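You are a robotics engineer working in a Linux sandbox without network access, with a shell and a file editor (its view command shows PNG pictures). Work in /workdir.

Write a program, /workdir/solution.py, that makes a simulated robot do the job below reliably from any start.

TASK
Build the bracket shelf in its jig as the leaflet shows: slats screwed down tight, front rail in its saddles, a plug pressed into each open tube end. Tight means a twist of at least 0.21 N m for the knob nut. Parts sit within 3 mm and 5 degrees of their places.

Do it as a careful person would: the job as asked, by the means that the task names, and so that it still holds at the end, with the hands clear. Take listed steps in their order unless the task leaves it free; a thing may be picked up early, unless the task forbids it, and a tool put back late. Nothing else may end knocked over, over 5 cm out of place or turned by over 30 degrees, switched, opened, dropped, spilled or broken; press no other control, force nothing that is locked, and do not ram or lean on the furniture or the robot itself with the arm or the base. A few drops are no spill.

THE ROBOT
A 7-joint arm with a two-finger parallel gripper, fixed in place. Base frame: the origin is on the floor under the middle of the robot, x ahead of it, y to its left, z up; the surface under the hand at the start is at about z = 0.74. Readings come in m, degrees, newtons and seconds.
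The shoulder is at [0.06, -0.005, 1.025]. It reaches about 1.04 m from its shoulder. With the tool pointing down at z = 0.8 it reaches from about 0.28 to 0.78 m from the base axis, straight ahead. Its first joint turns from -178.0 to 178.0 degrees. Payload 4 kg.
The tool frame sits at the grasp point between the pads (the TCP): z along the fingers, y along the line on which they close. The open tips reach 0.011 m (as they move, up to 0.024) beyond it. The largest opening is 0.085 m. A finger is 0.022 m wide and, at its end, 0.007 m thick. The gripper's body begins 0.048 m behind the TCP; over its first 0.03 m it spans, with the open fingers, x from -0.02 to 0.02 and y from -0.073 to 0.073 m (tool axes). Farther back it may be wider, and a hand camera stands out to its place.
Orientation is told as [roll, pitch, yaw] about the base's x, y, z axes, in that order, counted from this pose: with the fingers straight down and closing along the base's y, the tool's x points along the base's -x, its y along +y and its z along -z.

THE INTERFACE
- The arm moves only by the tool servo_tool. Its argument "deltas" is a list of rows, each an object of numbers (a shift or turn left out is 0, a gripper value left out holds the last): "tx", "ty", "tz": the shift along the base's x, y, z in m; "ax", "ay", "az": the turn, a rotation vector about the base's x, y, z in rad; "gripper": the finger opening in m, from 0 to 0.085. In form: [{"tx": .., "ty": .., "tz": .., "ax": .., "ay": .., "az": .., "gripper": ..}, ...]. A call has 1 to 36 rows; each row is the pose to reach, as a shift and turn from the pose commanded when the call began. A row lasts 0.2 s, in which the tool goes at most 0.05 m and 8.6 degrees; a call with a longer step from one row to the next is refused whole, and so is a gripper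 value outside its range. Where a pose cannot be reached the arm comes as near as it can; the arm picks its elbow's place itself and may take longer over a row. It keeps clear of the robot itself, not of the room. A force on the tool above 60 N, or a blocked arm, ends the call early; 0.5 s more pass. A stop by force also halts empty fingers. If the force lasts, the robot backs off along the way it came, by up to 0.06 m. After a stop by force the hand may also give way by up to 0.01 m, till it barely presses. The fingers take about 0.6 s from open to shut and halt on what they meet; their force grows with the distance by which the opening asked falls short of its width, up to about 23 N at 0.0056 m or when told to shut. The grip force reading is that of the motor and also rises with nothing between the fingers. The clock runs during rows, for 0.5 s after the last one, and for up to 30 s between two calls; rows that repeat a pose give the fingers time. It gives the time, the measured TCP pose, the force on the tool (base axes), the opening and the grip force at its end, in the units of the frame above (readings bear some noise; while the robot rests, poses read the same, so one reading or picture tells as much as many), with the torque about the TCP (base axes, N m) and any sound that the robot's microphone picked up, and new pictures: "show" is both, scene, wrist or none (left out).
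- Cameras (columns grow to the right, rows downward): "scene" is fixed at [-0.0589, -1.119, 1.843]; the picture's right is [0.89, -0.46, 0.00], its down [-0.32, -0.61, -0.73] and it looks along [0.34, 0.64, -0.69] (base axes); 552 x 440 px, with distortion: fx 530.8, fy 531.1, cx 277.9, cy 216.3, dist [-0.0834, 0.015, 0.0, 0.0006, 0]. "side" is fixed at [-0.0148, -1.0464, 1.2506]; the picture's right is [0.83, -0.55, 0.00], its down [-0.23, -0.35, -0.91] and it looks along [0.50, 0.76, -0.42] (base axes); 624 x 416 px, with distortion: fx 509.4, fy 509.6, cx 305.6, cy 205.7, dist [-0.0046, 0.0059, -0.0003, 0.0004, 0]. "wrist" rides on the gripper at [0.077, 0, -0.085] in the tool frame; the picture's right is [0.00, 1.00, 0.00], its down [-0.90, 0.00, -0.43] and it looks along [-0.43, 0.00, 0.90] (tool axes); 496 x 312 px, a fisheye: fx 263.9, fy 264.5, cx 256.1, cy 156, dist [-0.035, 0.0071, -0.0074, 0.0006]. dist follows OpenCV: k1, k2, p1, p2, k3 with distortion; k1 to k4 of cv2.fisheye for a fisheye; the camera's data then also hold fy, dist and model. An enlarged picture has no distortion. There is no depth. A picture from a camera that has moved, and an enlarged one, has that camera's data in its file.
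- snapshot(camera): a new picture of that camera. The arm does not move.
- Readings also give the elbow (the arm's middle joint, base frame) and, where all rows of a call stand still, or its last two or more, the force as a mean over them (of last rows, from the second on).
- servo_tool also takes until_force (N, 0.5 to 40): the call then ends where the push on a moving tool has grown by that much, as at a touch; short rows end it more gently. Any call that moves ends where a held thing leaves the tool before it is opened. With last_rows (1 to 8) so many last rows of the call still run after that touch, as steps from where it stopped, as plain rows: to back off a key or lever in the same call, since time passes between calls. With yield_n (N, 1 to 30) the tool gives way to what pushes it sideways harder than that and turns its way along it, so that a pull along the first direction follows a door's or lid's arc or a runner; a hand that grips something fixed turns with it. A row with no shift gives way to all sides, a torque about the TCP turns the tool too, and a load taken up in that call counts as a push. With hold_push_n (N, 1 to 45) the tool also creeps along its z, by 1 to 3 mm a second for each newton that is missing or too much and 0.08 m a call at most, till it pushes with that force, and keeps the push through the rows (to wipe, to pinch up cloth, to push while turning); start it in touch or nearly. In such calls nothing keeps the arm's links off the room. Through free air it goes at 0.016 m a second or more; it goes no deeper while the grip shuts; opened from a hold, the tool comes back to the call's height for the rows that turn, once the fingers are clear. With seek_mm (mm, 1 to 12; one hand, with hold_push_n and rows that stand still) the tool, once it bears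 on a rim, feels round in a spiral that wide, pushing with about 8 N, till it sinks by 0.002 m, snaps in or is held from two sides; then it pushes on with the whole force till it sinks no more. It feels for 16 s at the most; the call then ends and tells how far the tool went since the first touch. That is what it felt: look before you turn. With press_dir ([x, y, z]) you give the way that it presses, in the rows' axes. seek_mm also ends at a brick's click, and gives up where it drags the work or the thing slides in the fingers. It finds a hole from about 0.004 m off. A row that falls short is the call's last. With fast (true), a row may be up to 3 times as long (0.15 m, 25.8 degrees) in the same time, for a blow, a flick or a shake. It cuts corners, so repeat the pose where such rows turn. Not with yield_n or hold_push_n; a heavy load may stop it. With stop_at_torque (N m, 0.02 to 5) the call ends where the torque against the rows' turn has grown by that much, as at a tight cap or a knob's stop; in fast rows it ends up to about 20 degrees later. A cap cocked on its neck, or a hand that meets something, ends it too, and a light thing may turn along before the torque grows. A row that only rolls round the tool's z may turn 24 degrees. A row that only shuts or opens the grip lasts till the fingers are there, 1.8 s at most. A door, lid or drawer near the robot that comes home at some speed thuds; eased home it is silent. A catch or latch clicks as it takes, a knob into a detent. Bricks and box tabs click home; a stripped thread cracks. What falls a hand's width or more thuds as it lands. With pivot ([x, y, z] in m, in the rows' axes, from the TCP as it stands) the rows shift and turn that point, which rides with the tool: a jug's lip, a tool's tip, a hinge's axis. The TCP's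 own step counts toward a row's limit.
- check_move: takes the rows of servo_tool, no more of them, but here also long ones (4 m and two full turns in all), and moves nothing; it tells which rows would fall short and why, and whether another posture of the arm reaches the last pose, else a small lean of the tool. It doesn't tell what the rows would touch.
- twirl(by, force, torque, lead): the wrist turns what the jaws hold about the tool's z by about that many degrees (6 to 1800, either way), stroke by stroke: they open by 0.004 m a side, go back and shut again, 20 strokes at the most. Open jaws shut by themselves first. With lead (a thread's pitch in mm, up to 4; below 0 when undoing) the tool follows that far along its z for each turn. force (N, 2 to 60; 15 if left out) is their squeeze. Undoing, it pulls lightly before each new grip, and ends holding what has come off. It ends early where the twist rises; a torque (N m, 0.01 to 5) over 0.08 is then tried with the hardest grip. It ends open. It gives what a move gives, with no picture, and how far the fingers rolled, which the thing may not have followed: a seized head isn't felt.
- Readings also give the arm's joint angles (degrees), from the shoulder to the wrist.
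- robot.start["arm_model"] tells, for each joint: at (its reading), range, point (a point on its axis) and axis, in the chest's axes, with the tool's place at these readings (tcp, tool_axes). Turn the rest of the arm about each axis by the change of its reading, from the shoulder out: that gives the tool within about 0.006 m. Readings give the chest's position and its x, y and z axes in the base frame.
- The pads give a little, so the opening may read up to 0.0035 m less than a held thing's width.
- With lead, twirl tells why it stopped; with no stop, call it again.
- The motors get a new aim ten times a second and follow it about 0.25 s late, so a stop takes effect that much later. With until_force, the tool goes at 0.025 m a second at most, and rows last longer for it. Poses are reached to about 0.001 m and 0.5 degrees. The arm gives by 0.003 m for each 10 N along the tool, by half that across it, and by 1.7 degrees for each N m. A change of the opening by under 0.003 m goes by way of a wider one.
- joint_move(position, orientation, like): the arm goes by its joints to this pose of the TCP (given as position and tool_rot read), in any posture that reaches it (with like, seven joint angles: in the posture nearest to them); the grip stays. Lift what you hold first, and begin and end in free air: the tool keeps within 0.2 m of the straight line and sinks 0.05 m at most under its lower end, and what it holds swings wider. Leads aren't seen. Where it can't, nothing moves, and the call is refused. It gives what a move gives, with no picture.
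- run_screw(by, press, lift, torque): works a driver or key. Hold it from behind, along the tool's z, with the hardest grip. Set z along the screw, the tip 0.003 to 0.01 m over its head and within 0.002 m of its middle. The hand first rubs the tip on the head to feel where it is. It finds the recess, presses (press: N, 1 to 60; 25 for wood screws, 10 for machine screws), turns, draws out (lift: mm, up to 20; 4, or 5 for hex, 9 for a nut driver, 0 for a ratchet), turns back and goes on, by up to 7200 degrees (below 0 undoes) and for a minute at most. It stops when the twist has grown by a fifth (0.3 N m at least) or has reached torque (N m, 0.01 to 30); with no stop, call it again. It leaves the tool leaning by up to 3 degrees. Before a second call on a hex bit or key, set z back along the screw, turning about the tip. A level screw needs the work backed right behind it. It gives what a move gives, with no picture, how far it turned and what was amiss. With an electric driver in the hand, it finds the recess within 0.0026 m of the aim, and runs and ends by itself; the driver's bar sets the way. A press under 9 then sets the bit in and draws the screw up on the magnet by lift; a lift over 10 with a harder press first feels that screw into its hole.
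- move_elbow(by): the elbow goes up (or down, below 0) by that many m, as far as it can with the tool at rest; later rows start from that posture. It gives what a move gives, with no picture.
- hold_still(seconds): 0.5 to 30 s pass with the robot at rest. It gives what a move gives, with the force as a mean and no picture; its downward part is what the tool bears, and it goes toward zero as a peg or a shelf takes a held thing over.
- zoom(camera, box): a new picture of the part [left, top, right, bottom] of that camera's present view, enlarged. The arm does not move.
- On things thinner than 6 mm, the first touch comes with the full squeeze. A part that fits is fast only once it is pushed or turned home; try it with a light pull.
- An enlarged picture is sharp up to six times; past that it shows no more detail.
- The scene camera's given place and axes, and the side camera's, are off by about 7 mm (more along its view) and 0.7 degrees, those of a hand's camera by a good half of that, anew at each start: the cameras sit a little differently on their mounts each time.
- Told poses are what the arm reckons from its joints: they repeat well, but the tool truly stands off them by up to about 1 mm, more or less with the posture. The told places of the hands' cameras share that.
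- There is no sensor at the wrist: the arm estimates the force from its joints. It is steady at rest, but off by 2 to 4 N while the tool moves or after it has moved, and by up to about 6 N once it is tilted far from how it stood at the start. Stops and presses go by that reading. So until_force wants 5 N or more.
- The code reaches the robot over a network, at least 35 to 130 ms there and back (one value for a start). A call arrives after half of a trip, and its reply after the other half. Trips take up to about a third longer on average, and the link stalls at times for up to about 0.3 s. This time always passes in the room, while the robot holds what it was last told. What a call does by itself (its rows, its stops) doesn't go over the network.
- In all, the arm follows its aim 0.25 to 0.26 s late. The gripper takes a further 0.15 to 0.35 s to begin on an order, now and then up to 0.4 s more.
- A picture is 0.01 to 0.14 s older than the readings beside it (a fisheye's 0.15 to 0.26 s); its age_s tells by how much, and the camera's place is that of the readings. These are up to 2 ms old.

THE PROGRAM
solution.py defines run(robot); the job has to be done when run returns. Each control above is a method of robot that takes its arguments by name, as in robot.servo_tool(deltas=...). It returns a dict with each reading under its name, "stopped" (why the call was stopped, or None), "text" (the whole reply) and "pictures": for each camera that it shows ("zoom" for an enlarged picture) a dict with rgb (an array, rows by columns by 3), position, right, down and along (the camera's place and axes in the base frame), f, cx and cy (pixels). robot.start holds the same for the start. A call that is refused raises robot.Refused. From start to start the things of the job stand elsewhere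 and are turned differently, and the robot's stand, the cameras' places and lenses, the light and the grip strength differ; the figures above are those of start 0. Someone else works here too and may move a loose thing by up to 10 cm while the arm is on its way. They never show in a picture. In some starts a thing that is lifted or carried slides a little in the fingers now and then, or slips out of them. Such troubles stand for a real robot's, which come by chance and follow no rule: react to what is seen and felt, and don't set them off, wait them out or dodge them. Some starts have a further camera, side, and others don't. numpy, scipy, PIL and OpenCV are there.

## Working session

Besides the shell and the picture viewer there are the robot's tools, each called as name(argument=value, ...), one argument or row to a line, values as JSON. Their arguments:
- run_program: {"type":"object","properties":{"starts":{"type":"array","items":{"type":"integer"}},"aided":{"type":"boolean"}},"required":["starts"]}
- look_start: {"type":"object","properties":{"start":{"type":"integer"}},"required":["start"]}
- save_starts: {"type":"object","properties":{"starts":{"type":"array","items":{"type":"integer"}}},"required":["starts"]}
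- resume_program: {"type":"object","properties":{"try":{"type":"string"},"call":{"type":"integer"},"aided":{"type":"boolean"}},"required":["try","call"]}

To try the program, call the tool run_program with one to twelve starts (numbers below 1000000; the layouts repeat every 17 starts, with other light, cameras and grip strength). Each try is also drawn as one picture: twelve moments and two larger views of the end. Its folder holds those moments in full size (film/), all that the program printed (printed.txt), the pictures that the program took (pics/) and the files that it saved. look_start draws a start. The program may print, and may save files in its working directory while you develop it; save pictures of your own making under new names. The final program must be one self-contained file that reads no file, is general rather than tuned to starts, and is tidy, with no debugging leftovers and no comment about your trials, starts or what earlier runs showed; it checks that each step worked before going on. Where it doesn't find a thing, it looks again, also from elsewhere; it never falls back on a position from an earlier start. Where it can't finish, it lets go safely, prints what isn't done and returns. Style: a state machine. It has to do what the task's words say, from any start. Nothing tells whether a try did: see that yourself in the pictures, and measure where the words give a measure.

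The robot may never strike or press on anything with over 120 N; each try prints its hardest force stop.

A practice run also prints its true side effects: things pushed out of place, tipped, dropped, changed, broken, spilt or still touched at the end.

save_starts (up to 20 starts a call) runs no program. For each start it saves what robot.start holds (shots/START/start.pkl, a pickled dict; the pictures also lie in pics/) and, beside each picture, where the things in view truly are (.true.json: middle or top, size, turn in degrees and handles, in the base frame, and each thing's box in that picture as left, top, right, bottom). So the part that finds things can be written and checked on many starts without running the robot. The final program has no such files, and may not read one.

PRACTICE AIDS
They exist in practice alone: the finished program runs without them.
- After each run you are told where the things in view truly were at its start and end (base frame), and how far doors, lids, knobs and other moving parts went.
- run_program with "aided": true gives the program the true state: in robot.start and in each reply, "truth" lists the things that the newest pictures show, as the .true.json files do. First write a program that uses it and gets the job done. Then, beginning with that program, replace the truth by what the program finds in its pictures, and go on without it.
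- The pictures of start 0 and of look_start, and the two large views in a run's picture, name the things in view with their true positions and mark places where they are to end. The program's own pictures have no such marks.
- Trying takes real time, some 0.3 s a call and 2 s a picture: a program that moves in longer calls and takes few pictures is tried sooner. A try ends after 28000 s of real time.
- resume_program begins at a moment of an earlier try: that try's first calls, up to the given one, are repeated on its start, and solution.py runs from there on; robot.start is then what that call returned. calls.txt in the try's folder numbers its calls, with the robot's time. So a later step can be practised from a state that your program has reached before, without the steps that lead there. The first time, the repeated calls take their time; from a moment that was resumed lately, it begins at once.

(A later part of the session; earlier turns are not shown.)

```bash
cd /workdir; cat src/a_geometry.py src/b_shapes.py
```

```text
"""Builds the bracket shelf in its jig, in the order that the leaflet shows.

The hand camera finds the jig and the parts by fitting their shapes to its pictures. Every
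grasp and journey is planned against those shapes, and every step is checked by touch and by
sight before the state machine at the end of this file goes on to the next.
"""
import contextlib
import enum
import itertools

import cv2
import numpy as np
from scipy.ndimage import map_coordinates
from scipy.spatial.transform import Rotation

MM = 0.001
inv = np.linalg.inv
norm = np.linalg.norm


class Setback(Exception):
    """A step did not go as it should; the message says what was seen or felt."""


class Refusal(Setback):
    """The robot refused a call, and nothing moved."""


# ---------------------------------------------------------------- poses (4 x 4 matrices)

def pose(position=(0, 0, 0), rotation=np.eye(3)):
    result = np.eye(4)
    result[:3, :3], result[:3, 3] = rotation, position
    return result


def shift(x=0.0, y=0.0, z=0.0):
    return pose((x, y, z))


def screw(motion):
    """The pose given by a shift and a rotation vector."""
    return pose(motion[:3], cv2.Rodrigues(np.array(motion[3:], float))[0])


def turn(axis, degrees):
    return screw(np.radians(degrees) * np.eye(6)[3 + "xyz".index(axis)])


def apply(frame, points):
    return np.asarray(points) @ frame[:3, :3].T + frame[:3, 3]


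def rotation_between(start, end):
    return Rotation.from_matrix(end[:3, :3] @ start[:3, :3].T).as_rotvec()


def apart(first, second):
    """The distance and the angle in degrees between two poses."""
    return norm(first[:3, 3] - second[:3, 3]), np.degrees(norm(rotation_between(first, second)))


def between(start, end, step, degrees):
    """Evenly spaced poses on the straight way from start (left out) to end."""
    distance, angle = apart(start, end)
    count = max(1, int(np.ceil(max(distance / step, angle / degrees))))
    way, swing = end[:3, 3] - start[:3, 3], rotation_between(start, end)
    return [pose(start[:3, 3] + share * way, cv2.Rodrigues(share * swing)[0] @ start[:3, :3])
            for share in np.arange(1, count + 1) / count]


def raised(frame, height):
    return shift(z=height) @ frame


def spun(frame, count):
    """A frame in each of so many even turns about its z."""
    return [frame @ turn("z", 360 * k / count) for k in range(count)]


def heading(frame):
    return np.degrees(np.arctan2(frame[1, 0], frame[0, 0]))


def about(point, motion):
    """A motion carried out about a point instead of the origin."""
    return pose(point) @ motion @ pose(-np.asarray(point))


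# ---------------------------------------------------------------- shapes (given in mm)

class Shape:
    """A solid made of boxes, with samples along the edges that a picture can show.

    A box is (x0, x1, y0, y1, z0, z1, edge radius); bars are rounded only along their length.
    An edge sample holds a point, the normals of the two faces that meet there, their rounding,
    and whether it is the rim of a dark hole.
    """

    def __init__(self, boxes, rims=(), spacing=2.0, box_edges=True, bars=False):
        self.boxes = np.array(boxes, float) * MM
        edges = [self._box_edges(spacing * MM, bars)] if box_edges else []
        self.edges = np.vstack(edges + list(rims))

    def _box_edges(self, spacing, bars):
        found = []
        for box, axis, (s1, s2) in itertools.product(self.boxes, range(3), itertools.product((-1, 1), repeat=2)):
            limits, radius = box[:6].reshape(3, 2), box[6]
            a1, a2 = (axis + 1) % 3, (axis + 2) % 3
            low, high = limits[axis]
            margin = min(radius + MM, 0.3 * (high - low))
            rows = np.zeros((max(2, int((high - low) / spacing)), 11))
            rows[:, axis] = np.linspace(low + margin, high - margin, len(rows))
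            rows[:, a1], rows[:, a2] = limits[a1, int(s1 > 0)], limits[a2, int(s2 > 0)]
            rows[:, 3 + a1], rows[:, 6 + a2] = s1, s2
            rows[:, 9] = 0 if bars and axis != np.ptp(limits, axis=1).argmax() else radius
            found.append(rows)
        rows = np.vstack(found)
        point, n1, n2 = rows[:, :3], 0.2 * MM * rows[:, 3:6], 0.2 * MM * rows[:, 6:9]
        covered = [self.distance(point + nudge) < 0 for nudge in (n1 - n2, n2 - n1, n1 + n2)]
        return rows[~np.any(covered, axis=0)]

    def distance(self, points):
        """How far points (in the shape's frame) are outside it."""
        nearest = np.inf
        for box in self.boxes:
            out = np.maximum(box[0:6:2] - points, points - box[1:6:2])
            nearest = np.minimum(nearest, norm(np.maximum(out, 0), axis=-1) + np.minimum(out.max(axis=-1), 0))
        return nearest

    def hides(self, points, eye):
        """Whether the shape stands between each of the points and the eye."""
        way = (eye - points + 1e-12)[:, None]
        low = (self.boxes[:, 0:6:2] - points[:, None]) / way
        high = (self.boxes[:, 1:6:2] - points[:, None]) / way
        enter, leave = np.minimum(low, high).max(axis=2), np.maximum(low, high).min(axis=2)
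        return ((enter < leave) & (leave > 0) & (enter < 1)).any(axis=1)

    def pieces(self, spacing):
        """For each box, points that fill it out to its corners."""
        grids = [np.meshgrid(*[np.linspace(low, high, int((high - low) / spacing) + 2)
                               for low, high in box[:6].reshape(3, 2)]) for box in self.boxes]
        return [np.reshape(grid, (3, -1)).T for grid in grids]

    def points(self, spacing):
        return np.vstack(self.pieces(spacing))

    def core(self, depth):
        """About a hundred points that lie that deep under its edges."""
        edges = self.edges[self.edges[:, 10] == 0]
        edges = edges[::len(edges) // 100 + 1]
        return edges[:, :3] - (depth + 0.3 * edges[:, 9:10]) * (edges[:, 3:6] + edges[:, 6:9])


def rim(face, outline, normals, radius=0.0, hole=True):
    """Edge samples along an outline (mm) in the xy plane of face, whose z is the surface normal."""
    count = len(outline)
    flat = np.zeros((count, 1))
    return np.c_[apply(face, np.c_[outline * MM, flat]), np.tile(face[:3, 2], (count, 1)),
                 np.c_[normals, flat] @ face[:3, :3].T, flat + radius * MM, flat + hole]


CIRCLE = np.c_[np.cos(np.radians(np.arange(0, 360, 10))), np.sin(np.radians(np.arange(0, 360, 10)))]


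def round_hole(face, radius):
    return rim(face, radius * CIRCLE, -CIRCLE)


def round_end(face, radius, rounding=0.0):
    return rim(face, radius * CIRCLE, CIRCLE, rounding, hole=False)


def square_hole(face, half):
    sides = np.repeat([[1, 0], [0, 1], [-1, 0], [0, -1]], 17, axis=0)
    along = np.tile(np.linspace(2 - half, half - 2, 17), 4)[:, None]
    return rim(face, half * sides + along * sides[:, ::-1], -sides)


def mirrored(box):
    """A box and its mirror image in the xz plane."""
    return [box, (*box[:2], -box[3], -box[2], *box[4:])]


def star_rims():
    """The upper and lower edge of a knob's five-lobed head."""
    angles = np.radians(np.arange(0, 360, 4))
    outline = (14.4 + 1.6 * np.cos(5 * angles))[:, None] * np.c_[np.cos(angles), np.sin(angles)]
    along = np.roll(outline, -1, axis=0) - np.roll(outline, 1, axis=0)
    normals = np.c_[along[:, 1], -along[:, 0]] / norm(along, axis=1)[:, None]
    return [rim(face, outline, normals, 2.8, hole=False)
            for face in (shift(z=21 * MM), shift(z=11 * MM) @ turn("x", 180))]


# The jig's frame is on the bench top, midway between its sockets; x points away from the robot.
JIG = Shape([(-200, 45, -150, 150, 0, 12, 1.5)] + [box for half in (
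    (-182, -160.5, 82, 138, 12, 187, 1.5), (-182, -160.5, 82, 97, 187, 202, 1.5),
    (-182, -160.5, 123, 138, 187, 202, 1.5), (13, 39.5, 82, 138, 12, 152, 1.5),
    (-28.3, -13.5, 82, 138, 12, 34, 2), (-13.5, 13, 82, 97, 12, 34, 2),
    (-13.5, 13, 123, 138, 12, 34, 2)) for box in mirrored(half)], spacing=5)

# A bracket's frame is under the foot of its upright; its arm points along -x.
STUDS_X, SADDLE_X, ARM_TOP = (-55 * MM, -138 * MM), -203.5 * MM, 200 * MM
UPRIGHT_END = shift(z=ARM_TOP)
ARM_END = shift(x=-237.5 * MM, z=187.5 * MM) @ turn("y", -90)
BRACKET = Shape([(-12.5, 12.5, -12.5, 12.5, 0, 200, 1.5), (-237.5, -12.5, -12.5, 12.5, 175, 200, 1.5),
                 (-58, -52, -3, 3, 200, 228, 2.9), (-141, -135, -3, 3, 200, 228, 2.9),
                 (-189, -185, -10, 10, 200, 213, 0.3), (-222, -218, -10, 10, 200, 213, 0.3)],
                [square_hole(UPRIGHT_END, 10.5), square_hole(ARM_END, 10.5)], bars=True)
STUD = Shape([(-3, 3, -3, 3, 0, 27, 2.9)], [round_end(shift(z=27 * MM), 3), round_end(shift(z=28 * MM), 2)], spacing=0.8, bars=True)

# Slat and rail lie along x with their frame under their middle.
SLAT = Shape([(-150, 150, -27.5, 27.5, 0, 15, 1.0)],
             [round_hole(shift(x=x * MM, z=15 * MM), 4.25) for x in (-110, 110)], spacing=3)
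RAIL_ENDS = [shift(x=side * 139 * MM, z=12.5 * MM) @ turn("y", side * 90) for side in (1, -1)]
RAIL = Shape([(-139, 139, -12.5, 12.5, 0, 25, 1.5)], [square_hole(end, 10.5) for end in RAIL_ENDS], bars=True)

# A plug's frame is under its cap, where the tube's end comes to lie; a knob's is under its hub.
PLUG = Shape([(-12.5, 12.5, -12.5, 12.5, 0, 11, 2), (-8.5, 8.5, -8.5, 8.5, -14, 0, 1)]
             + [(-half, half, -half, half, z - 1.3, z, 0.3) for half, z in ((10.2, -3.3), (10.2, -7.1), (9.3, -11))], spacing=1.2)
KNOB = Shape([(-11, 11, -11, 11, 11, 20, 0), (-7, 7, -7, 7, 0.5, 11, 0)],
             star_rims() + [round_hole(shift(z=20.3 * MM), 2.9), round_end(turn("x", 180), 10, 1)], box_edges=False)

# In the jig's frame: the bench with the walls at its left and back, and the free bench top.
BENCH = Shape([(-320, 390, -600, 600, -50, 0, 0)], spacing=500)
WALLS = Shape([(-900, 500, 600, 700, -500, 900, 0), (390, 500, -900, 700, -500, 900, 0)], spacing=500)
BENCH_AREA = (-0.315, 0.30, -0.595, 0.595)
BENCH_SPACE = (-0.33, -0.6, 0), (0.39, 0.6, 0.3)

# The leaflet's board leans back from its lower edge.
LEAFLET = Shape([(0, 4, -210, 210, 0, 297, 0)], spacing=10)
LEAFLET_LEAN = turn("y", 28)
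LEAFLET_FOOT = Shape([(0, 40, -210, 210, 0, 1, 0)], spacing=500)

# The piece of the holder round one plug, and the dark pocket that the plug leaves in it.
PEDESTAL = Shape([(-32, 32, -32, 32, -21, 0, 0)], spacing=500)
POCKET = Shape([(-10, 10, -10, 10, -1, 0, 0)], spacing=500)

# The room that is kept clear while the bench is looked over.
UNSEEN = Shape([(-320, 390, -600, 600, 0, 250, 0)], spacing=500)


class Thing:
    """A shape at a place."""

    def __init__(self, shape, place):
        self.shape, self.place = shape, place

    @property
    def corners(self):
        return apply(self.place, self.shape.points(1))

    @property
    def middle(self):
        return (self.corners.min(axis=0) + self.corners.max(axis=0)) / 2

    def distance(self, points):
        return self.shape.distance(apply(inv(self.place), points))

    def hides(self, points, eye):
        local = inv(self.place)
        return self.shape.hides(apply(local, points), apply(local, eye))
```

```bash
cd /workdir; cat src/c_arm.py src/e_motion.py
```

```text
# ---------------------------------------------------------------- the arm's geometry

UPPER_ARM, FOREARM, HAND = 0.4208, 0.3143, 0.3095
DOWN = turn("x", 180)               # fingers down, camera towards +x
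LEVEL_READING = turn("y", 180)      # the tool when its orientation reads zero
MOUNT = pose((0.077, 0, -0.085), np.array([[0, 1, 0], [-0.9026, 0, -0.4305], [-0.4305, 0, 0.9026]]).T)


def fingertip(opening):
    """How far the fingertips reach beyond the TCP."""
    return np.sqrt(0.05715 ** 2 - (opening / 2 - 0.0065) ** 2) - 0.0334


def hand_shape(opening):
    """Fingers, linkage and palm in the tool's frame."""
    side, tip = opening / 2 / MM, fingertip(opening) / MM
    halves = [(-11, 11, side, side + 7, tip - 38, tip, 0), (-9, 9, side + 7, side + 14, tip - 44, tip - 6, 0),
              (-15, 15, side, side + 30, tip - 56, tip - 38, 0), (-20, 20, side, 62 + side / 4, -48, tip - 60, 0),
              (-20, 20, 0, 62 + side / 4, -95, -48, 0)]
    return Shape([box for half in halves for box in mirrored(half)], spacing=200)


def pad_edges(opening):
    """The far edge and the tip of each finger's pad, as the hand camera sees them."""
    tip = fingertip(opening) / MM
    outline = np.r_[np.c_[np.full(28, -11), np.linspace(tip - 33, tip - 6, 28)], np.c_[np.linspace(-6, 6, 20), np.full(20, tip)]]
    normals = np.repeat([[-1, 0], [0, 1]], [28, 20], axis=0)
    return Shape([(-20, 20, -60, 60, -95, -60, 0)],
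                 [rim(shift(y=side * opening / 2) @ turn("x", side * 90), outline * [1, side], normals * [1, side], hole=False)
                  for side in (1, -1)], box_edges=False)


def hand_balls(opening):
    """Balls (x, y, z, radius) that fill the whole hand with its camera and wrist."""
    fingers = hand_shape(opening).points(0.014)
    balls = [(0, 0, z, 38) for z in range(-125, -260, -18)] + [(0, 0, -280, 44), (0, 0, -310, 50)]
    balls += [(x, y, -100, 18) for x in (-16, 16) for y in (-16, 16)]
    balls += [(-44, y, z, 14) for y in (-9, 9) for z in (-92, -110)]
    balls += [(82, y, -100, 18) for y in (-6, 6)] + [(55, 0, -112, 10)]
    balls += [(58, y, -150, 21) for y in (-30, -10, 10, 30)]
    return np.vstack([np.c_[fingers, np.zeros(len(fingers))], np.array(balls) * MM])


def _rotations(axis, angles):
    return Rotation.from_rotvec(np.outer(angles, np.eye(3)["xyz".index(axis)])).as_matrix()


class Kinematics:
    """Joint angles (degrees) and poses of the tool, each from the other."""

    FLIP = np.diag([-1.0, -1.0, 1.0])
    SWIVELS = np.radians(np.arange(-90, 91, 6.0))[:, None]

    def __init__(self, start):
        model = start["arm_model"]
        chest = pose(start["chest position"], np.array(start["chest axes"]).T)
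        self.points = apply(chest, model["point"])
        self.axes = np.array(model["axis"]) @ chest[:3, :3].T
        self.axes /= norm(self.axes, axis=1)[:, None]
        self.readings, self.limits = np.array(model["at"]), np.array(model["range"])
        self.tool = chest @ pose(model["tcp"], Rotation.from_matrix(np.array(model["tool_axes"]).T).as_matrix())
        self.shoulder = np.r_[self.points[0, :2], self.points[1, 2]]

    def forward(self, joints):
        """The tool's poses and the elbow's places for rows of joint angles."""
        changes = np.radians(np.atleast_2d(joints) - self.readings)
        frames = [np.tile(np.eye(4), (len(changes), 1, 1))]
        for point, axis, change in zip(self.points, self.axes, changes.T):
            step = frames[0].copy()
            step[:, :3, :3] = Rotation.from_rotvec(np.outer(change, axis)).as_matrix()
            step[:, :3, 3] = point - step[:, :3, :3] @ point
            frames.append(frames[-1] @ step)
        return frames[-1] @ self.tool, (frames[3] @ np.r_[self.points[3], 1])[:, :3]

    def refine(self, joints, tool):
        """The joint angles nearest to the given ones that reach a pose exactly."""
        for _ in range(4):
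            tools, _ = self.forward(joints + np.vstack([np.zeros(7), 0.1 * np.eye(7)]))
            misses = np.array([np.r_[tool[:3, 3] - t[:3, 3], 0.3 * rotation_between(t, tool)] for t in tools])
            slope = (misses[0] - misses[1:]).T / 0.1
            joints = joints + slope.T @ np.linalg.solve(slope @ slope.T + 2e-8 * np.eye(6), misses[0])
        return joints

    def postures(self, tool):
        """Joint angles that about reach a pose, for each swivel of the elbow and either bend of the wrist."""
        line = tool[:3, 3] - HAND * tool[:3, 2] - self.shoulder
        reach = norm(line)
        if not 0.2 < reach < UPPER_ARM + FOREARM - 0.006:
            return None
        ahead = line / reach
        side = np.cross(ahead, [0, 0, 1]) / np.hypot(*ahead[:2])
        lift = np.arccos((UPPER_ARM ** 2 + reach ** 2 - FOREARM ** 2) / (2 * UPPER_ARM * reach))
        out = np.cos(self.SWIVELS) * np.cross(side, ahead) + np.sin(self.SWIVELS) * side
        upper_way = np.cos(lift) * ahead + np.sin(lift) * out
        sense = np.where(upper_way[:, :2] @ ahead[:2] < 0, -1, 1)
        q1 = np.arctan2(sense * upper_way[:, 1], sense * upper_way[:, 0])
        q2 = sense * np.arccos(upper_way[:, 2])
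        upper = _rotations("z", q1) @ _rotations("y", q2)
        fore = np.einsum("nji,nj->ni", upper, (line - UPPER_ARM * upper_way) / FOREARM)
        q3, q4 = -np.arctan2(fore[:, 1], fore[:, 0]), np.arccos(np.clip(fore[:, 2], -1, 1))
        lower = upper @ _rotations("z", -q3) @ _rotations("y", q4)
        wrist = lower.transpose(0, 2, 1) @ tool[:3, :3] @ self.FLIP
        return np.degrees(np.vstack([
            np.c_[q1, q2, q3, q4, -np.arctan2(bend * wrist[:, 1, 2], bend * wrist[:, 0, 2]),
                  bend * np.arccos(np.clip(wrist[:, 2, 2], -1, 1)),
                  -np.arctan2(bend * wrist[:, 2, 1], -bend * wrist[:, 2, 0])] for bend in (1, -1)]))

    def margins(self, joints):
        return np.minimum(joints - self.limits[:, 0], self.limits[:, 1] - joints)


class Planner:
    """Chooses postures and ways that keep the arm and what it holds clear of the things about it."""

    TRAVEL_MARGIN = 0.02
    FARTHEST_BACK = -16     # of the second joint: a pole stands behind the shoulder

    def __init__(self, start):
        self.kinematics = Kinematics(start)
        self.body = Thing(Shape([(-50, 50, -50, 50, -290, 60, 0), (-220, 110, -140, 140, -400, -270, 0)], spacing=500),
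                          pose(self.kinematics.shoulder))
        self.random = np.random.default_rng(0)

    @staticmethod
    def gaps(centres, radii, things):
        """For each row of balls, how near they come to the things."""
        gap = np.full(len(centres), np.inf)
        for thing in things:
            gap = np.minimum(gap, (thing.distance(centres) - radii).min(axis=1))
        return gap

    def hand_gap(self, tools, balls, things):
        """For each pose of the tool, how near the balls that ride with it come to the things."""
        tools = np.asarray(tools)
        centres = balls[:, :3] @ tools[:, :3, :3].transpose(0, 2, 1) + tools[:, None, :3, 3]
        return self.gaps(centres, balls[:, 3], [*things, self.body])

    def arm_gap(self, joints, balls, things):
        """For each posture, how near the arm's links come to the things, or the hand to the upper arm."""
        tools, elbows = self.kinematics.forward(joints)
        shoulder, wrists = self.kinematics.shoulder, tools[:, :3, 3] - HAND * tools[:, :3, 2]
        share = np.linspace(0, 1, 9)[:, None]
        fore = elbows[:, None] + share * (wrists - elbows)[:, None]
        upper = shoulder + share * (elbows - shoulder)[:, None]
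        riding = balls[balls[:, 2] > -0.2][::3]
        centres = riding[:, :3] @ tools[:, :3, :3].transpose(0, 2, 1) + tools[:, None, :3, 3]
        own = (norm(centres[:, :, None] - upper[:, None], axis=3).min(axis=2) - riding[:, 3] - 0.05).min(axis=1)
        return np.minimum(self.gaps(np.hstack([fore, upper]), 0.052, things), own)

    def posture(self, tools, near, balls, things):
        """The cost and the best posture at the first of some poses from which the arm can follow the rest."""
        options = [self.kinematics.postures(tool) for tool in tools]
        if any(option is None for option in options):
            return np.inf, None
        options = np.array(options)
        margins = self.kinematics.margins(options).min(axis=0)
        smooth = np.abs(np.diff(options, axis=0, prepend=options[:1]))[..., [1, 3, 5]].max(axis=(0, 2)) < 60
        smooth &= np.ptp(options[..., 6], axis=0) < 180
        swivel = np.abs(np.degrees(np.tile(self.kinematics.SWIVELS[:, 0], 2)))
        costs = (np.clip(22 - margins, 0, None) ** 2).sum(axis=1) / 12 + 0.25 * swivel + 25 * (options[0, :, 5] < 0)
        costs += 0.15 * np.abs(options[0] - near).max(axis=1) + 0.3 * np.clip(np.abs(options[0, :, 4]) - 90, 0, None)
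        costs[(margins.min(axis=1) < 4) | ~smooth] = np.inf
        for index in np.argsort(costs)[:12]:
            if np.isfinite(costs[index]) and self.arm_gap(options[:, index], balls, things).min() > self.TRAVEL_MARGIN:
                return costs[index], self.kinematics.refine(options[0, index], tools[0])
        return np.inf, None

    def routes(self, start, goal, balls, things, risk):
        """Free ways between two postures, as postures to pass on straight lines of the joints.

        risk tells for places of the tool how bad it would be to lose hold there; each way is bent to keep that low.
        """
        def gap(joints):
            tools, _ = self.kinematics.forward(joints)
            return np.minimum(self.hand_gap(tools, balls, things), self.arm_gap(joints, balls, things))

        start_gap, goal_gap = gap([start, goal])

        def free(first, second):
            line = np.linspace(first, second, int(np.abs(second - first).max() / 2) + 3)
            allowed = np.minimum(start_gap - 0.003 + 0.001 * np.abs(line - start).max(axis=1),
                                 goal_gap - 0.003 + 0.001 * np.abs(line - goal).max(axis=1))
            needed = np.minimum(allowed, self.TRAVEL_MARGIN)
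            return all((gap(line[part]) >= needed[part]).all() for part in (slice(2, None, 6), slice(None)))

        def usable(vias):
            path = [start, *vias, goal]
            return (all(self.kinematics.margins(via).min() > 3 and via[1] > self.FARTHEST_BACK for via in vias)
                    and all(map(free, path, path[1:])))

        def exposure(vias):
            path = np.array([start, *vias, goal])
            places = self.kinematics.forward(np.linspace(path[:-1], path[1:], 8).reshape(-1, 7))[0][:, :3, 3]
            return risk(places).reshape(8, -1).mean(axis=0) @ (np.abs(np.diff(path, axis=0)).max(axis=1) + 15)

        for vias in filter(usable, self._detours(start, goal)):
            for spread in np.geomspace(15, 2, 120 if risk else 0):
                bent = np.reshape(vias or [(start + goal) / 2], (-1, 7))
                bent = list(bent + self.random.normal(0, spread, bent.shape) * (self.random.random(bent.shape) < 0.4))
                if exposure(bent) < exposure(vias) and usable(bent):
                    vias = bent
            yield [*vias, goal]

    def _detours(self, start, goal):
        """Postures to try on the way: none, then with the arm raised ever higher, then at random."""
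        raising = np.array([0, -1, 0, 0, 0, 0, 0])
        yield []
        for height in (8, 16, 26, 38):
            yield [(start + goal) / 2 + height * raising]
            yield [start + height * raising, goal + height * raising]
        for spread in np.linspace(5, 40, 300):
            yield [start + self.random.uniform(low, high, 7) * (goal - start) + self.random.normal(0.5 * spread * raising, spread / 2)
                   for low, high in ((0, 0.5), (0.5, 1))]


# ---------------------------------------------------------------- moving

class Arm:
    """The robot's controls in terms of poses; keeps track of the pose commanded and of what is held."""

    def __init__(self, robot):
        self.robot, self.planner = robot, Planner(robot.start)
        self.reading = robot.start
        self.aim = self.tool
        self.held = self.grasp = None       # the thing in the fingers, and the tool's pose in its frame
        self.lens, self.mount_error = robot.start["pictures"]["wrist"], np.eye(4)
        self.camera_offsets, self.heard = [], ""

    @property
    def tool(self):
        turned = Rotation.from_euler("xyz", self.reading["tool_rot"], degrees=True).as_matrix()
        return pose(self.reading["position"], turned) @ LEVEL_READING

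    @property
    def joints(self):
        return np.array(self.reading["joint angles"])

    @property
    def opening(self):
        return self.reading["gripper_width"]

    def balls(self, opening=None):
        """The balls that fill the hand and what it holds."""
        balls = hand_balls(self.opening if opening is None else opening)
        if self.held is None:
            return balls
        load = apply(inv(self.grasp), self.held.shape.points(0.025))
        return np.vstack([balls, np.c_[load, np.zeros(len(load))]])

    def call(self, control, **arguments):
        try:
            reply = getattr(self.robot, control)(**arguments)
        except self.robot.Refused as refusal:
            raise Refusal(f"{control} was refused: {refusal}") from None
        if "position" in reply:
            self.reading = reply
        self.heard += " ".join(line for line in reply["text"].splitlines() if line.startswith("heard"))
        if self.held and (self.opening < 0.008 or "left the tool" in (reply.get("stopped") or "")):
            name, self.held, self.aim = self.held.kind.name, None, self.tool
            raise Setback(f"the {name} slipped out of the fingers")
        return reply

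    def follow(self, poses, **options):
        """Sends poses as rows; tells whether the tool went all the way."""
        opening = options.pop("opening", None)
        for first in range(0, len(poses), 36):
            part = poses[first:first + 36]
            rows = [dict(zip(("tx", "ty", "tz", "ax", "ay", "az"),
                             np.r_[tool[:3, 3] - self.aim[:3, 3], rotation_between(self.aim, tool)].tolist()))
                    for tool in part]
            if opening is not None:
                rows = [dict(row, gripper=float(opening)) for row in rows]
            reply = self.call("servo_tool", deltas=rows, **options)
            if reply["stopped"] or "short" in reply["text"]:
                self.aim = self.tool
                return False
            self.aim = part[-1]
        return True

    def line(self, goal, step=0.025, rest=0):
        """Goes straight to a pose through free air."""
        if not self.follow(between(self.aim, goal, step, 6) + [goal] * rest):
            raise Setback(f"a move ended early: {self.reading['stopped'] or 'out of reach'}")

    def settle(self, goal):
        """Goes to a pose and takes out what the arm falls short of it."""
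        self.line(goal, step=0.01, rest=1)
        distance, angle = apart(self.tool, goal)
        if distance > MM or angle > 0.4:
            self.aim = self.tool
            self.line(goal, rest=1)

    def feel(self, goal, force, step=0.005):
        """Goes straight towards a pose until it meets that force; tells whether it did."""
        return not self.follow(between(self.aim, goal, step, 3), until_force=force)

    def short_of(self, goal, way):
        """How far the tool stands before a pose, along a direction."""
        return (goal[:3, 3] - self.tool[:3, 3]) @ way

    def open_to(self, opening):
        self.follow([self.aim], opening=opening)

    def swing(self, tool, joints):
        """Goes by the joints to a pose and posture."""
        angles = Rotation.from_matrix((tool @ LEVEL_READING)[:3, :3]).as_euler("xyz", degrees=True)
        reply = self.call("joint_move", position=tool[:3, 3].tolist(), orientation=angles.tolist(), like=joints.tolist())
        self.aim = self.tool if reply["stopped"] else tool
        if reply["stopped"]:
            raise Setback(f"a journey ended early: {reply['stopped']}")

    def travel(self, goal, joints, things, risk):
        """Goes around the things to a pose and posture; tells whether there was a way."""
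        for refusals in range(4):
            routes = self.planner.routes(self.joints, joints, self.balls(), things, risk if self.held else None)
            route = next(itertools.islice(routes, refusals, None), None)
            if route is None:
                break
            legs = [leg for start, end in zip([self.joints, *route], route)
                    for leg in np.linspace(start, end, int(np.abs(end - start).max() / 75) + 2)[1:]]
            with contextlib.suppress(Refusal):
                for leg in legs:
                    self.swing(goal if leg is legs[-1] else self.planner.kinematics.forward(leg)[0][0], leg)
                return True
        return False

    def look(self, points=None):
        """A view from the hand: enlarged to take in some points, or else the whole picture."""
        self.follow([self.aim])
        if points is None:
            picture = self.call("snapshot", camera="wrist")["pictures"]["wrist"]
        else:
            whole = View(self.lens, self.tool @ MOUNT @ self.mount_error)
            pixels, size = whole.pixels(np.asarray(points)), np.array(whole.rgb.shape[1::-1])
            half = np.minimum(max(np.ptp(pixels, axis=0).max() / 2 + 8, 42), size / 2 - 1)
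            middle = np.clip((pixels.min(axis=0) + pixels.max(axis=0)) / 2, half, size - half)
            box = np.r_[middle - half, middle + half].round().astype(int).tolist()
            picture = self.call("zoom", camera="wrist", box=box)["pictures"]["zoom"]
        camera = camera_place(picture)
        self.camera_offsets.append(camera[:3, 3] - (self.tool @ MOUNT)[:3, 3])
        camera = pose(-np.median(self.camera_offsets, axis=0)) @ camera
        self.aim = camera @ inv(MOUNT)
        return View(picture, camera @ self.mount_error, Thing(hand_shape(self.opening + 2 * MM), self.aim))


def camera_place(picture):
    axes = np.array([picture["right"], picture["down"], picture["along"]]).T
    return pose(picture["position"], Rotation.from_matrix(axes).as_matrix())


def viewpoint(target, distance, yaw, lean=0.0):
    """The tool's pose that has the camera look at a point (in target's frame) from above, its top towards yaw."""
    return target @ turn("z", yaw) @ turn("y", lean) @ shift(z=distance) @ turn("z", -90) @ DOWN @ inv(MOUNT)
```

```bash
cd /workdir; cat src/d_vision.py
```

```text
# ---------------------------------------------------------------- seeing

OPPONENTS = np.array([[1 / 3, 1 / 3, 1 / 3], [1.5, -1.5, 0], [0, 1.5, -1.5]], np.float32)
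BRIGHTER, WARMER, LESS_RED = np.array([1, 0, 0.0]), np.array([0, 0.7, 0.7]), np.array([0.3, -0.9, 0.3])


class View:
    """A picture with the place of its camera, and the hand that shows in it."""

    def __init__(self, picture, camera, hand=None):
        self.picture, self.camera, self.hand = picture, camera, hand
        self.rgb = cv2.GaussianBlur(picture["rgb"].astype(np.float32), (0, 0), 0.7)
        self.colours = self.rgb @ OPPONENTS.T
        self.focal = np.array([picture["f"], picture.get("fy", picture["f"])])

    def pixels(self, points, camera=None):
        local = apply(inv(self.camera if camera is None else camera), points)
        flat = local[..., :2] / np.maximum(local[..., 2:], 1e-3)
        radius = np.maximum(norm(flat, axis=-1, keepdims=True), 1e-9)
        if self.picture.get("model") == "fisheye":
            angle = np.minimum(np.arctan(radius), 1.3)
            flat = flat / radius * angle * np.polyval([*self.picture["dist"][::-1], 1], angle ** 2)
        elif "dist" in self.picture:
            flat = flat * np.polyval([*self.picture["dist"][1::-1], 1], np.minimum(radius, 1) ** 2)
        return flat * self.focal + [self.picture["cx"], self.picture["cy"]]

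    def shows(self, points, things=()):
        """Whether points are in the picture and not behind the hand or one of the things."""
        pixels = self.pixels(points)
        shown = (pixels > 3).all(axis=1) & (pixels < np.array(self.rgb.shape[1::-1]) - 4).all(axis=1)
        for thing in filter(None, (self.hand, *things)):
            shown[shown] = ~thing.hides(points[shown], self.camera[:3, 3])
        return shown

    def silhouette(self, things, spacing=0.04, margin=0):
        """The pixels that the things cover, with a margin."""
        mask = np.zeros(self.rgb.shape[:2], np.uint8)
        for thing in things:
            for piece in thing.shape.pieces(spacing):
                pixels = np.clip(self.pixels(apply(thing.place, piece)), -9999, 9999)
                cv2.fillConvexPoly(mask, cv2.convexHull((16 * pixels).astype(np.int32)), 1, shift=4)
        return cv2.dilate(mask, np.ones((2 * margin + 1,) * 2)) > 0

    @staticmethod
    def sample(image, pixels):
        return cv2.remap(image, pixels.astype(np.float32), None, cv2.INTER_LINEAR, borderMode=cv2.BORDER_REPLICATE)

    def edges_near(self, pixels, normals, reach, tones):
        """How far along its normal each pixel's best edge lies, and how strong that is.

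        A tone is the change of colour expected across the edge; with a zero tone any change counts.
        """
        steps = np.arange(-int(reach) - 2, int(reach) + 2.1, 0.5)
        line = pixels[:, None] + steps[:, None] * normals[:, None]
        along = normals[:, None, ::-1] * [-1, 1]
        profile = np.mean([self.sample(self.colours, line + k * along) for k in range(-2, 3)], axis=0)
        change, steps = profile[:, 2:] - profile[:, :-2], steps[1:-1]
        slope = np.where(tones.any(axis=1)[:, None], np.einsum("nsc,nc->ns", change, tones), norm(change, axis=2))
        middle = slope[:, 1:-1]
        peaks = np.where((middle >= slope[:, 2:]) & (middle > slope[:, :-2]), np.maximum(middle, 0), 0)
        best = (peaks * np.exp(-0.5 * (steps[1:-1] / reach) ** 2)).argmax(axis=1)
        rows = np.arange(len(pixels))
        before, peak, after = slope[rows, best], slope[rows, best + 1], slope[rows, best + 2]
        fraction = np.clip(0.25 * (before - after) / np.minimum(before - 2 * peak + after, -1e-6), -0.25, 0.25)
        return steps[best + 1] + fraction, peaks[rows, best]


class Match:
    """The edges of a shape at a place, paired with the edges found near them in one view."""

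    def __init__(self, view, shape, place, reach, tone, things):
        eye = apply(inv(place), view.camera[:3, 3])
        edges = shape.edges
        point, n1, n2, radius, hole = edges[:, :3], edges[:, 3:6], edges[:, 6:9], edges[:, 9:10], edges[:, 10] > 0
        way = (eye - point) / norm(eye - point, axis=1)[:, None]
        face1, face2 = (n1 * way).sum(axis=1)[:, None], (n2 * way).sum(axis=1)[:, None]
        outline = ((face1 > 0) != (face2 > 0))[:, 0]
        normal = np.where(outline[:, None], n1 * np.abs(face2) + n2 * np.abs(face1), n1 + n2)
        normal /= norm(normal, axis=1)[:, None]
        contour = point + radius * (normal - n1 - n2)
        seen = np.where(hole, face1[:, 0] > 0.2, np.maximum(face1, face2)[:, 0] > 0)
        seen[seen] = ~shape.hides((point + 0.3 * MM * (n1 + n2))[seen], eye)
        seen[seen] = view.shows(apply(place, contour[seen]), things)

        self.view, self.points, self.count = view, contour[seen], int(seen.sum())
        if not self.count:
            return
        n1, n2, hole, outline = n1[seen], n2[seen], hole[seen], outline[seen]
        pixels = view.pixels(apply(place, self.points))
        along = view.pixels(apply(place, self.points + MM * np.cross(n1, n2))) - pixels
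        outward = view.pixels(apply(place, self.points + MM * np.where(hole[:, None], n2, normal[seen]))) - pixels
        self.normals = along[:, ::-1] * [-1, 1] / np.maximum(norm(along, axis=1), 1e-6)[:, None]
        self.normals *= np.where((self.normals * outward).sum(axis=1) < 0, -1, 1)[:, None]
        self.scale = view.focal[0] / np.median(norm(eye - self.points, axis=1))
        tones = np.where(hole[:, None], -BRIGHTER, outline[:, None] * tone)
        offsets, strength = view.edges_near(pixels, self.normals, max(2.0, reach * self.scale), tones)
        self.found = pixels + offsets[:, None] * self.normals
        self.importance = np.where(hole, 2.0, np.where(outline, 1.0, 0.3))
        self.clear = np.clip((strength - 1.5) / 5, 0, 1)

    def misses(self, place, camera=None):
        return ((self.view.pixels(apply(place, self.points), camera) - self.found) * self.normals).sum(axis=1)


def fit_edges(views, shape, place, doubt, reaches, tone=np.zeros(3), things=(), axes=None, mount_doubt=None):
    """Moves a shape from a guessed place onto its edges in the views.

    doubt is how far the guess may be off along and about the given axes or its own (mm, degrees);
    reaches are how far (mm) edges are sought, round by round. With mount_doubt the cameras are also
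    corrected, all alike. Gives the place, the share of edges that agree, and that correction.
    """
    spread = np.r_[doubt, np.zeros(6) if mount_doubt is None else mount_doubt] * np.tile(np.repeat([MM, np.pi / 180], 3), 2)
    free = np.flatnonzero(spread)
    told, axes = [view.camera for view in views], place if axes is None else axes

    def unpack(values):
        motion = np.zeros(12)
        motion[free] = values * spread[free]
        return axes @ screw(motion[:6]) @ inv(axes) @ place, screw(motion[6:])

    def misses(values):
        moved, mount = unpack(values)
        return np.concatenate([match.misses(moved, camera @ mount) for match, camera in matches])

    values = np.zeros(len(free))
    for reach in reaches:
        moved, mount = unpack(values)
        for view, camera in zip(views, told):
            view.camera = camera @ mount
        matches = [(Match(view, shape, moved, reach * MM, tone, things), camera) for view, camera in zip(views, told)]
        matches = [pair for pair in matches if pair[0].count > 10]
        if not matches:
            return place, 0.0, np.eye(4)
        importance, clear, scale = (np.concatenate([np.broadcast_to(getattr(match, name), match.count) for match, _ in matches])
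                                    for name in ("importance", "clear", "scale"))
        softness = np.maximum(0.6, reach * MM * scale / 4)
        slope = np.array([misses(values + 0.01 * step) - misses(values) for step in np.eye(len(free))]).reshape(len(free), len(clear)).T / 0.01
        for _ in range(6):
            miss = misses(values)
            weight = 0.1 * importance * clear / (softness ** 2 + miss ** 2)
            values = values - np.linalg.solve(slope.T * weight @ slope + np.eye(len(free)), slope.T @ (weight * miss) + values)
    agree = np.abs(misses(values)) < 0.8 + 0.5 * MM * scale
    moved, mount = unpack(values)
    for view, camera in zip(views, told):
        view.camera = camera @ mount
    return moved, (importance * clear * agree).sum() / importance.sum(), mount


def ramp(values, low, high):
    """-1 at low and +1 at high."""
    return np.clip(2 * (values - low) / (high - low) - 1, -1, 1)


def tints(rgb):
    """Brightness, redness and yellowness on log scales."""
    logs = np.log(rgb + 8)
    return np.stack([logs.mean(axis=-1), logs[..., 0] - logs[..., 1], logs[..., 1] - logs[..., 2]], axis=-1)


class Plan:
    """Views laid together into a map of tints, seen from above, at a height over a frame's floor."""

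    def __init__(self, views, frame, area, height, cell, things=()):
        self.frame, self.cell = frame, cell
        self.xs, self.ys = np.arange(area[0], area[1], cell), np.arange(area[2], area[3], cell)
        points = apply(frame, np.stack(np.meshgrid(self.xs, self.ys, height, indexing="ij"), axis=-1).reshape(-1, 3))
        size = len(self.xs), len(self.ys)
        total, weights = np.zeros((*size, 3)), np.zeros((*size, 1))
        for view in views:
            weight = view.shows(points, things) / (norm(points[:, :2] - view.camera[:2, 3], axis=1) + 0.1) ** 6
            total += weight.reshape(weights.shape) * tints(view.sample(view.rgb, view.pixels(points).reshape(*size, 2)))
            weights += weight.reshape(weights.shape)
        self.seen, self.tints = weights[..., 0] > 0, total / np.maximum(weights, 1e-9)

    def search(self, cue, shape, rest, turns, band=0.006):
        """The likeliest places of a shape that lies as rest says, with their scores, best first.

        cue tells from a tint how much it is the shape's (-1 to 1). A score is near 1 where the
        shape's footprint is filled with that tint and the tint ends there.
        """
        corners = apply(rest, shape.points(1))
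        size = int((norm(corners[:, :2], axis=1).max() + 2 * band) / self.cell) + 1
        steps, levels = np.arange(-size, size + 1) * self.cell, np.linspace(*np.percentile(corners[:, 2], [0, 100]), 7)
        distance = shape.distance(apply(inv(rest), np.stack(np.meshgrid(steps, steps, levels, indexing="ij"), axis=-1))).min(axis=2)
        inside, outside = distance <= 1e-6, (distance > band) & (distance < 2 * band)
        kernel = (0.6 * inside / inside.sum() - 0.4 * outside / outside.sum()).astype(np.float32)
        evidence = (self.seen * cue(self.tints)).astype(np.float32)
        scores, angles = np.full(evidence.shape, -np.inf), np.zeros(evidence.shape)
        for angle in turns:
            turned = cv2.warpAffine(kernel, cv2.getRotationMatrix2D((size, size), float(angle), 1), kernel.shape)
            score = cv2.filter2D(evidence, -1, turned, borderType=cv2.BORDER_CONSTANT)
            angles[score > scores], scores = angle, np.maximum(scores, score)
        peaks = np.argwhere((scores >= cv2.dilate(scores, np.ones((9, 9)))) & (scores > 0.2))
        found = [(scores[i, j], self.frame @ shift(self.xs[i], self.ys[j]) @ turn("z", angles[i, j]) @ rest) for i, j in peaks]
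        return sorted(found, key=lambda pair: -pair[0])[:40]


def cover(view, evidence, shape, place):
    """Slides and turns a shape on its plane until its silhouette takes in the most evidence; gives that sum and the place."""
    def taken_in(trial):
        return evidence[view.silhouette([Thing(shape, trial)], spacing=1)].sum()

    best, middle = (taken_in(place), place), shape.points(1).mean(axis=0)
    for size in np.repeat([4, 2, 1, 0.5], 3):
        steps = [screw(size * np.array([4 * MM * x, 4 * MM * y, 0, 0, 0, 0.025 * spin]))
                 for x, y, spin in itertools.product((-1, 0, 1), repeat=3)]
        best = max(((taken_in(trial), trial) for trial in (best[1] @ about(middle, step) for step in steps)),
                   key=lambda pair: pair[0])
    return best


def support(views, evidences, points, things):
    """How well the views' evidence (for or against, pixel by pixel) bears out that a part is at each of some points."""
    found = np.array([map_coordinates(evidence, view.pixels(points).T[::-1], order=1) for view, evidence in zip(views, evidences)])
    likely = (found > 0).sum(axis=0) >= min(2, len(views) - 1)
    for view, row in zip(views, found):
        row[likely] *= view.shows(points[likely], things)
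    inside = np.zeros(len(points))
    for thing in things:
        inside[likely] += thing.distance(points[likely]) < -2 * MM
    return np.where(likely, found.sum(axis=0) / (np.abs(found).sum(axis=0) + 1) - 0.3 * inside, np.clip(found.min(axis=0), -0.3, 0))


class Hull:
    """A block of space, with the support for a part being at each point of it."""

    def __init__(self, views, evidences, frame, low, high, cell, things):
        self.frame, self.low, self.cell = frame, np.asarray(low), cell
        self.grid = np.stack(np.meshgrid(*map(np.arange, low, high, [cell] * 3), indexing="ij"), axis=-1)
        slabs = np.array_split(apply(frame, self.grid.reshape(-1, 3)), 10)
        self.values = np.concatenate([support(views, evidences, slab, things) for slab in slabs]).reshape(self.grid.shape[:3])
        self.random = np.random.default_rng(0)

    def clear(self, thing):
        """Takes the space round a thing out of the search."""
        self.values[thing.distance(apply(self.frame, self.grid)) < 0.012] = -0.3

    def scores(self, core, middles, turns):
        cells = (core @ turns.transpose(0, 2, 1) + middles[:, None] - self.low) / self.cell
        return map_coordinates(self.values, cells.reshape(-1, 3).T, order=1, cval=-1).reshape(len(middles), -1).mean(axis=1)

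    def score(self, core, place):
        """The mean support for the core points of a shape at a place."""
        local = inv(self.frame) @ place
        return self.scores(core, local[None, :3, 3], local[None, :3, :3])[0]

    def search(self, core, count, trials=1500):
        """So many differing places, however turned, at which the core points are best supported; with their scores, best first."""
        centre, random = core.mean(axis=0), self.random
        core = core - centre
        size = norm(core, axis=1).max()
        levers = [norm(np.delete(core, axis, 1), axis=1).max() for axis in range(3)]
        seeds = self.grid.reshape(-1, 3)[np.argsort(self.values, axis=None)[-trials:]]
        turns = Rotation.random(trials, random_state=random).as_matrix()
        middles, scores = seeds - 0.8 * np.einsum("nij,nj->ni", turns, random.choice(core, trials)), np.full(trials, -np.inf)
        for number, reach in enumerate(np.geomspace(0.4 * size, 0.25 * self.cell, 90)):
            if number % 15 == 14:
                kept = np.resize(np.argsort(-scores)[:len(scores) // 2], int(0.75 * len(scores)))
                middles, turns, scores = middles[kept], turns[kept], scores[kept]
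            moves = random.normal(0, reach, (len(scores), 6)) * (random.random((len(scores), 6)) < 0.4)
            pivots = random.choice(core, len(scores))
            tried_turns = turns @ Rotation.from_rotvec(moves[:, 3:] / levers).as_matrix()
            tried_middles = middles + np.einsum("nij,nj->ni", turns, moves[:, :3] + pivots) - np.einsum("nij,nj->ni", tried_turns, pivots)
            tried = self.scores(core, tried_middles, tried_turns)
            better = tried > scores
            middles[better], turns[better], scores[better] = tried_middles[better], tried_turns[better], tried[better]
        found = []
        for index in np.argsort(-scores):
            place = self.frame @ pose(middles[index], turns[index]) @ pose(-centre)
            if len(found) < count and all(apart(place, other)[1] > 10 for _, other in found):
                found.append((scores[index], place))
        return found
```

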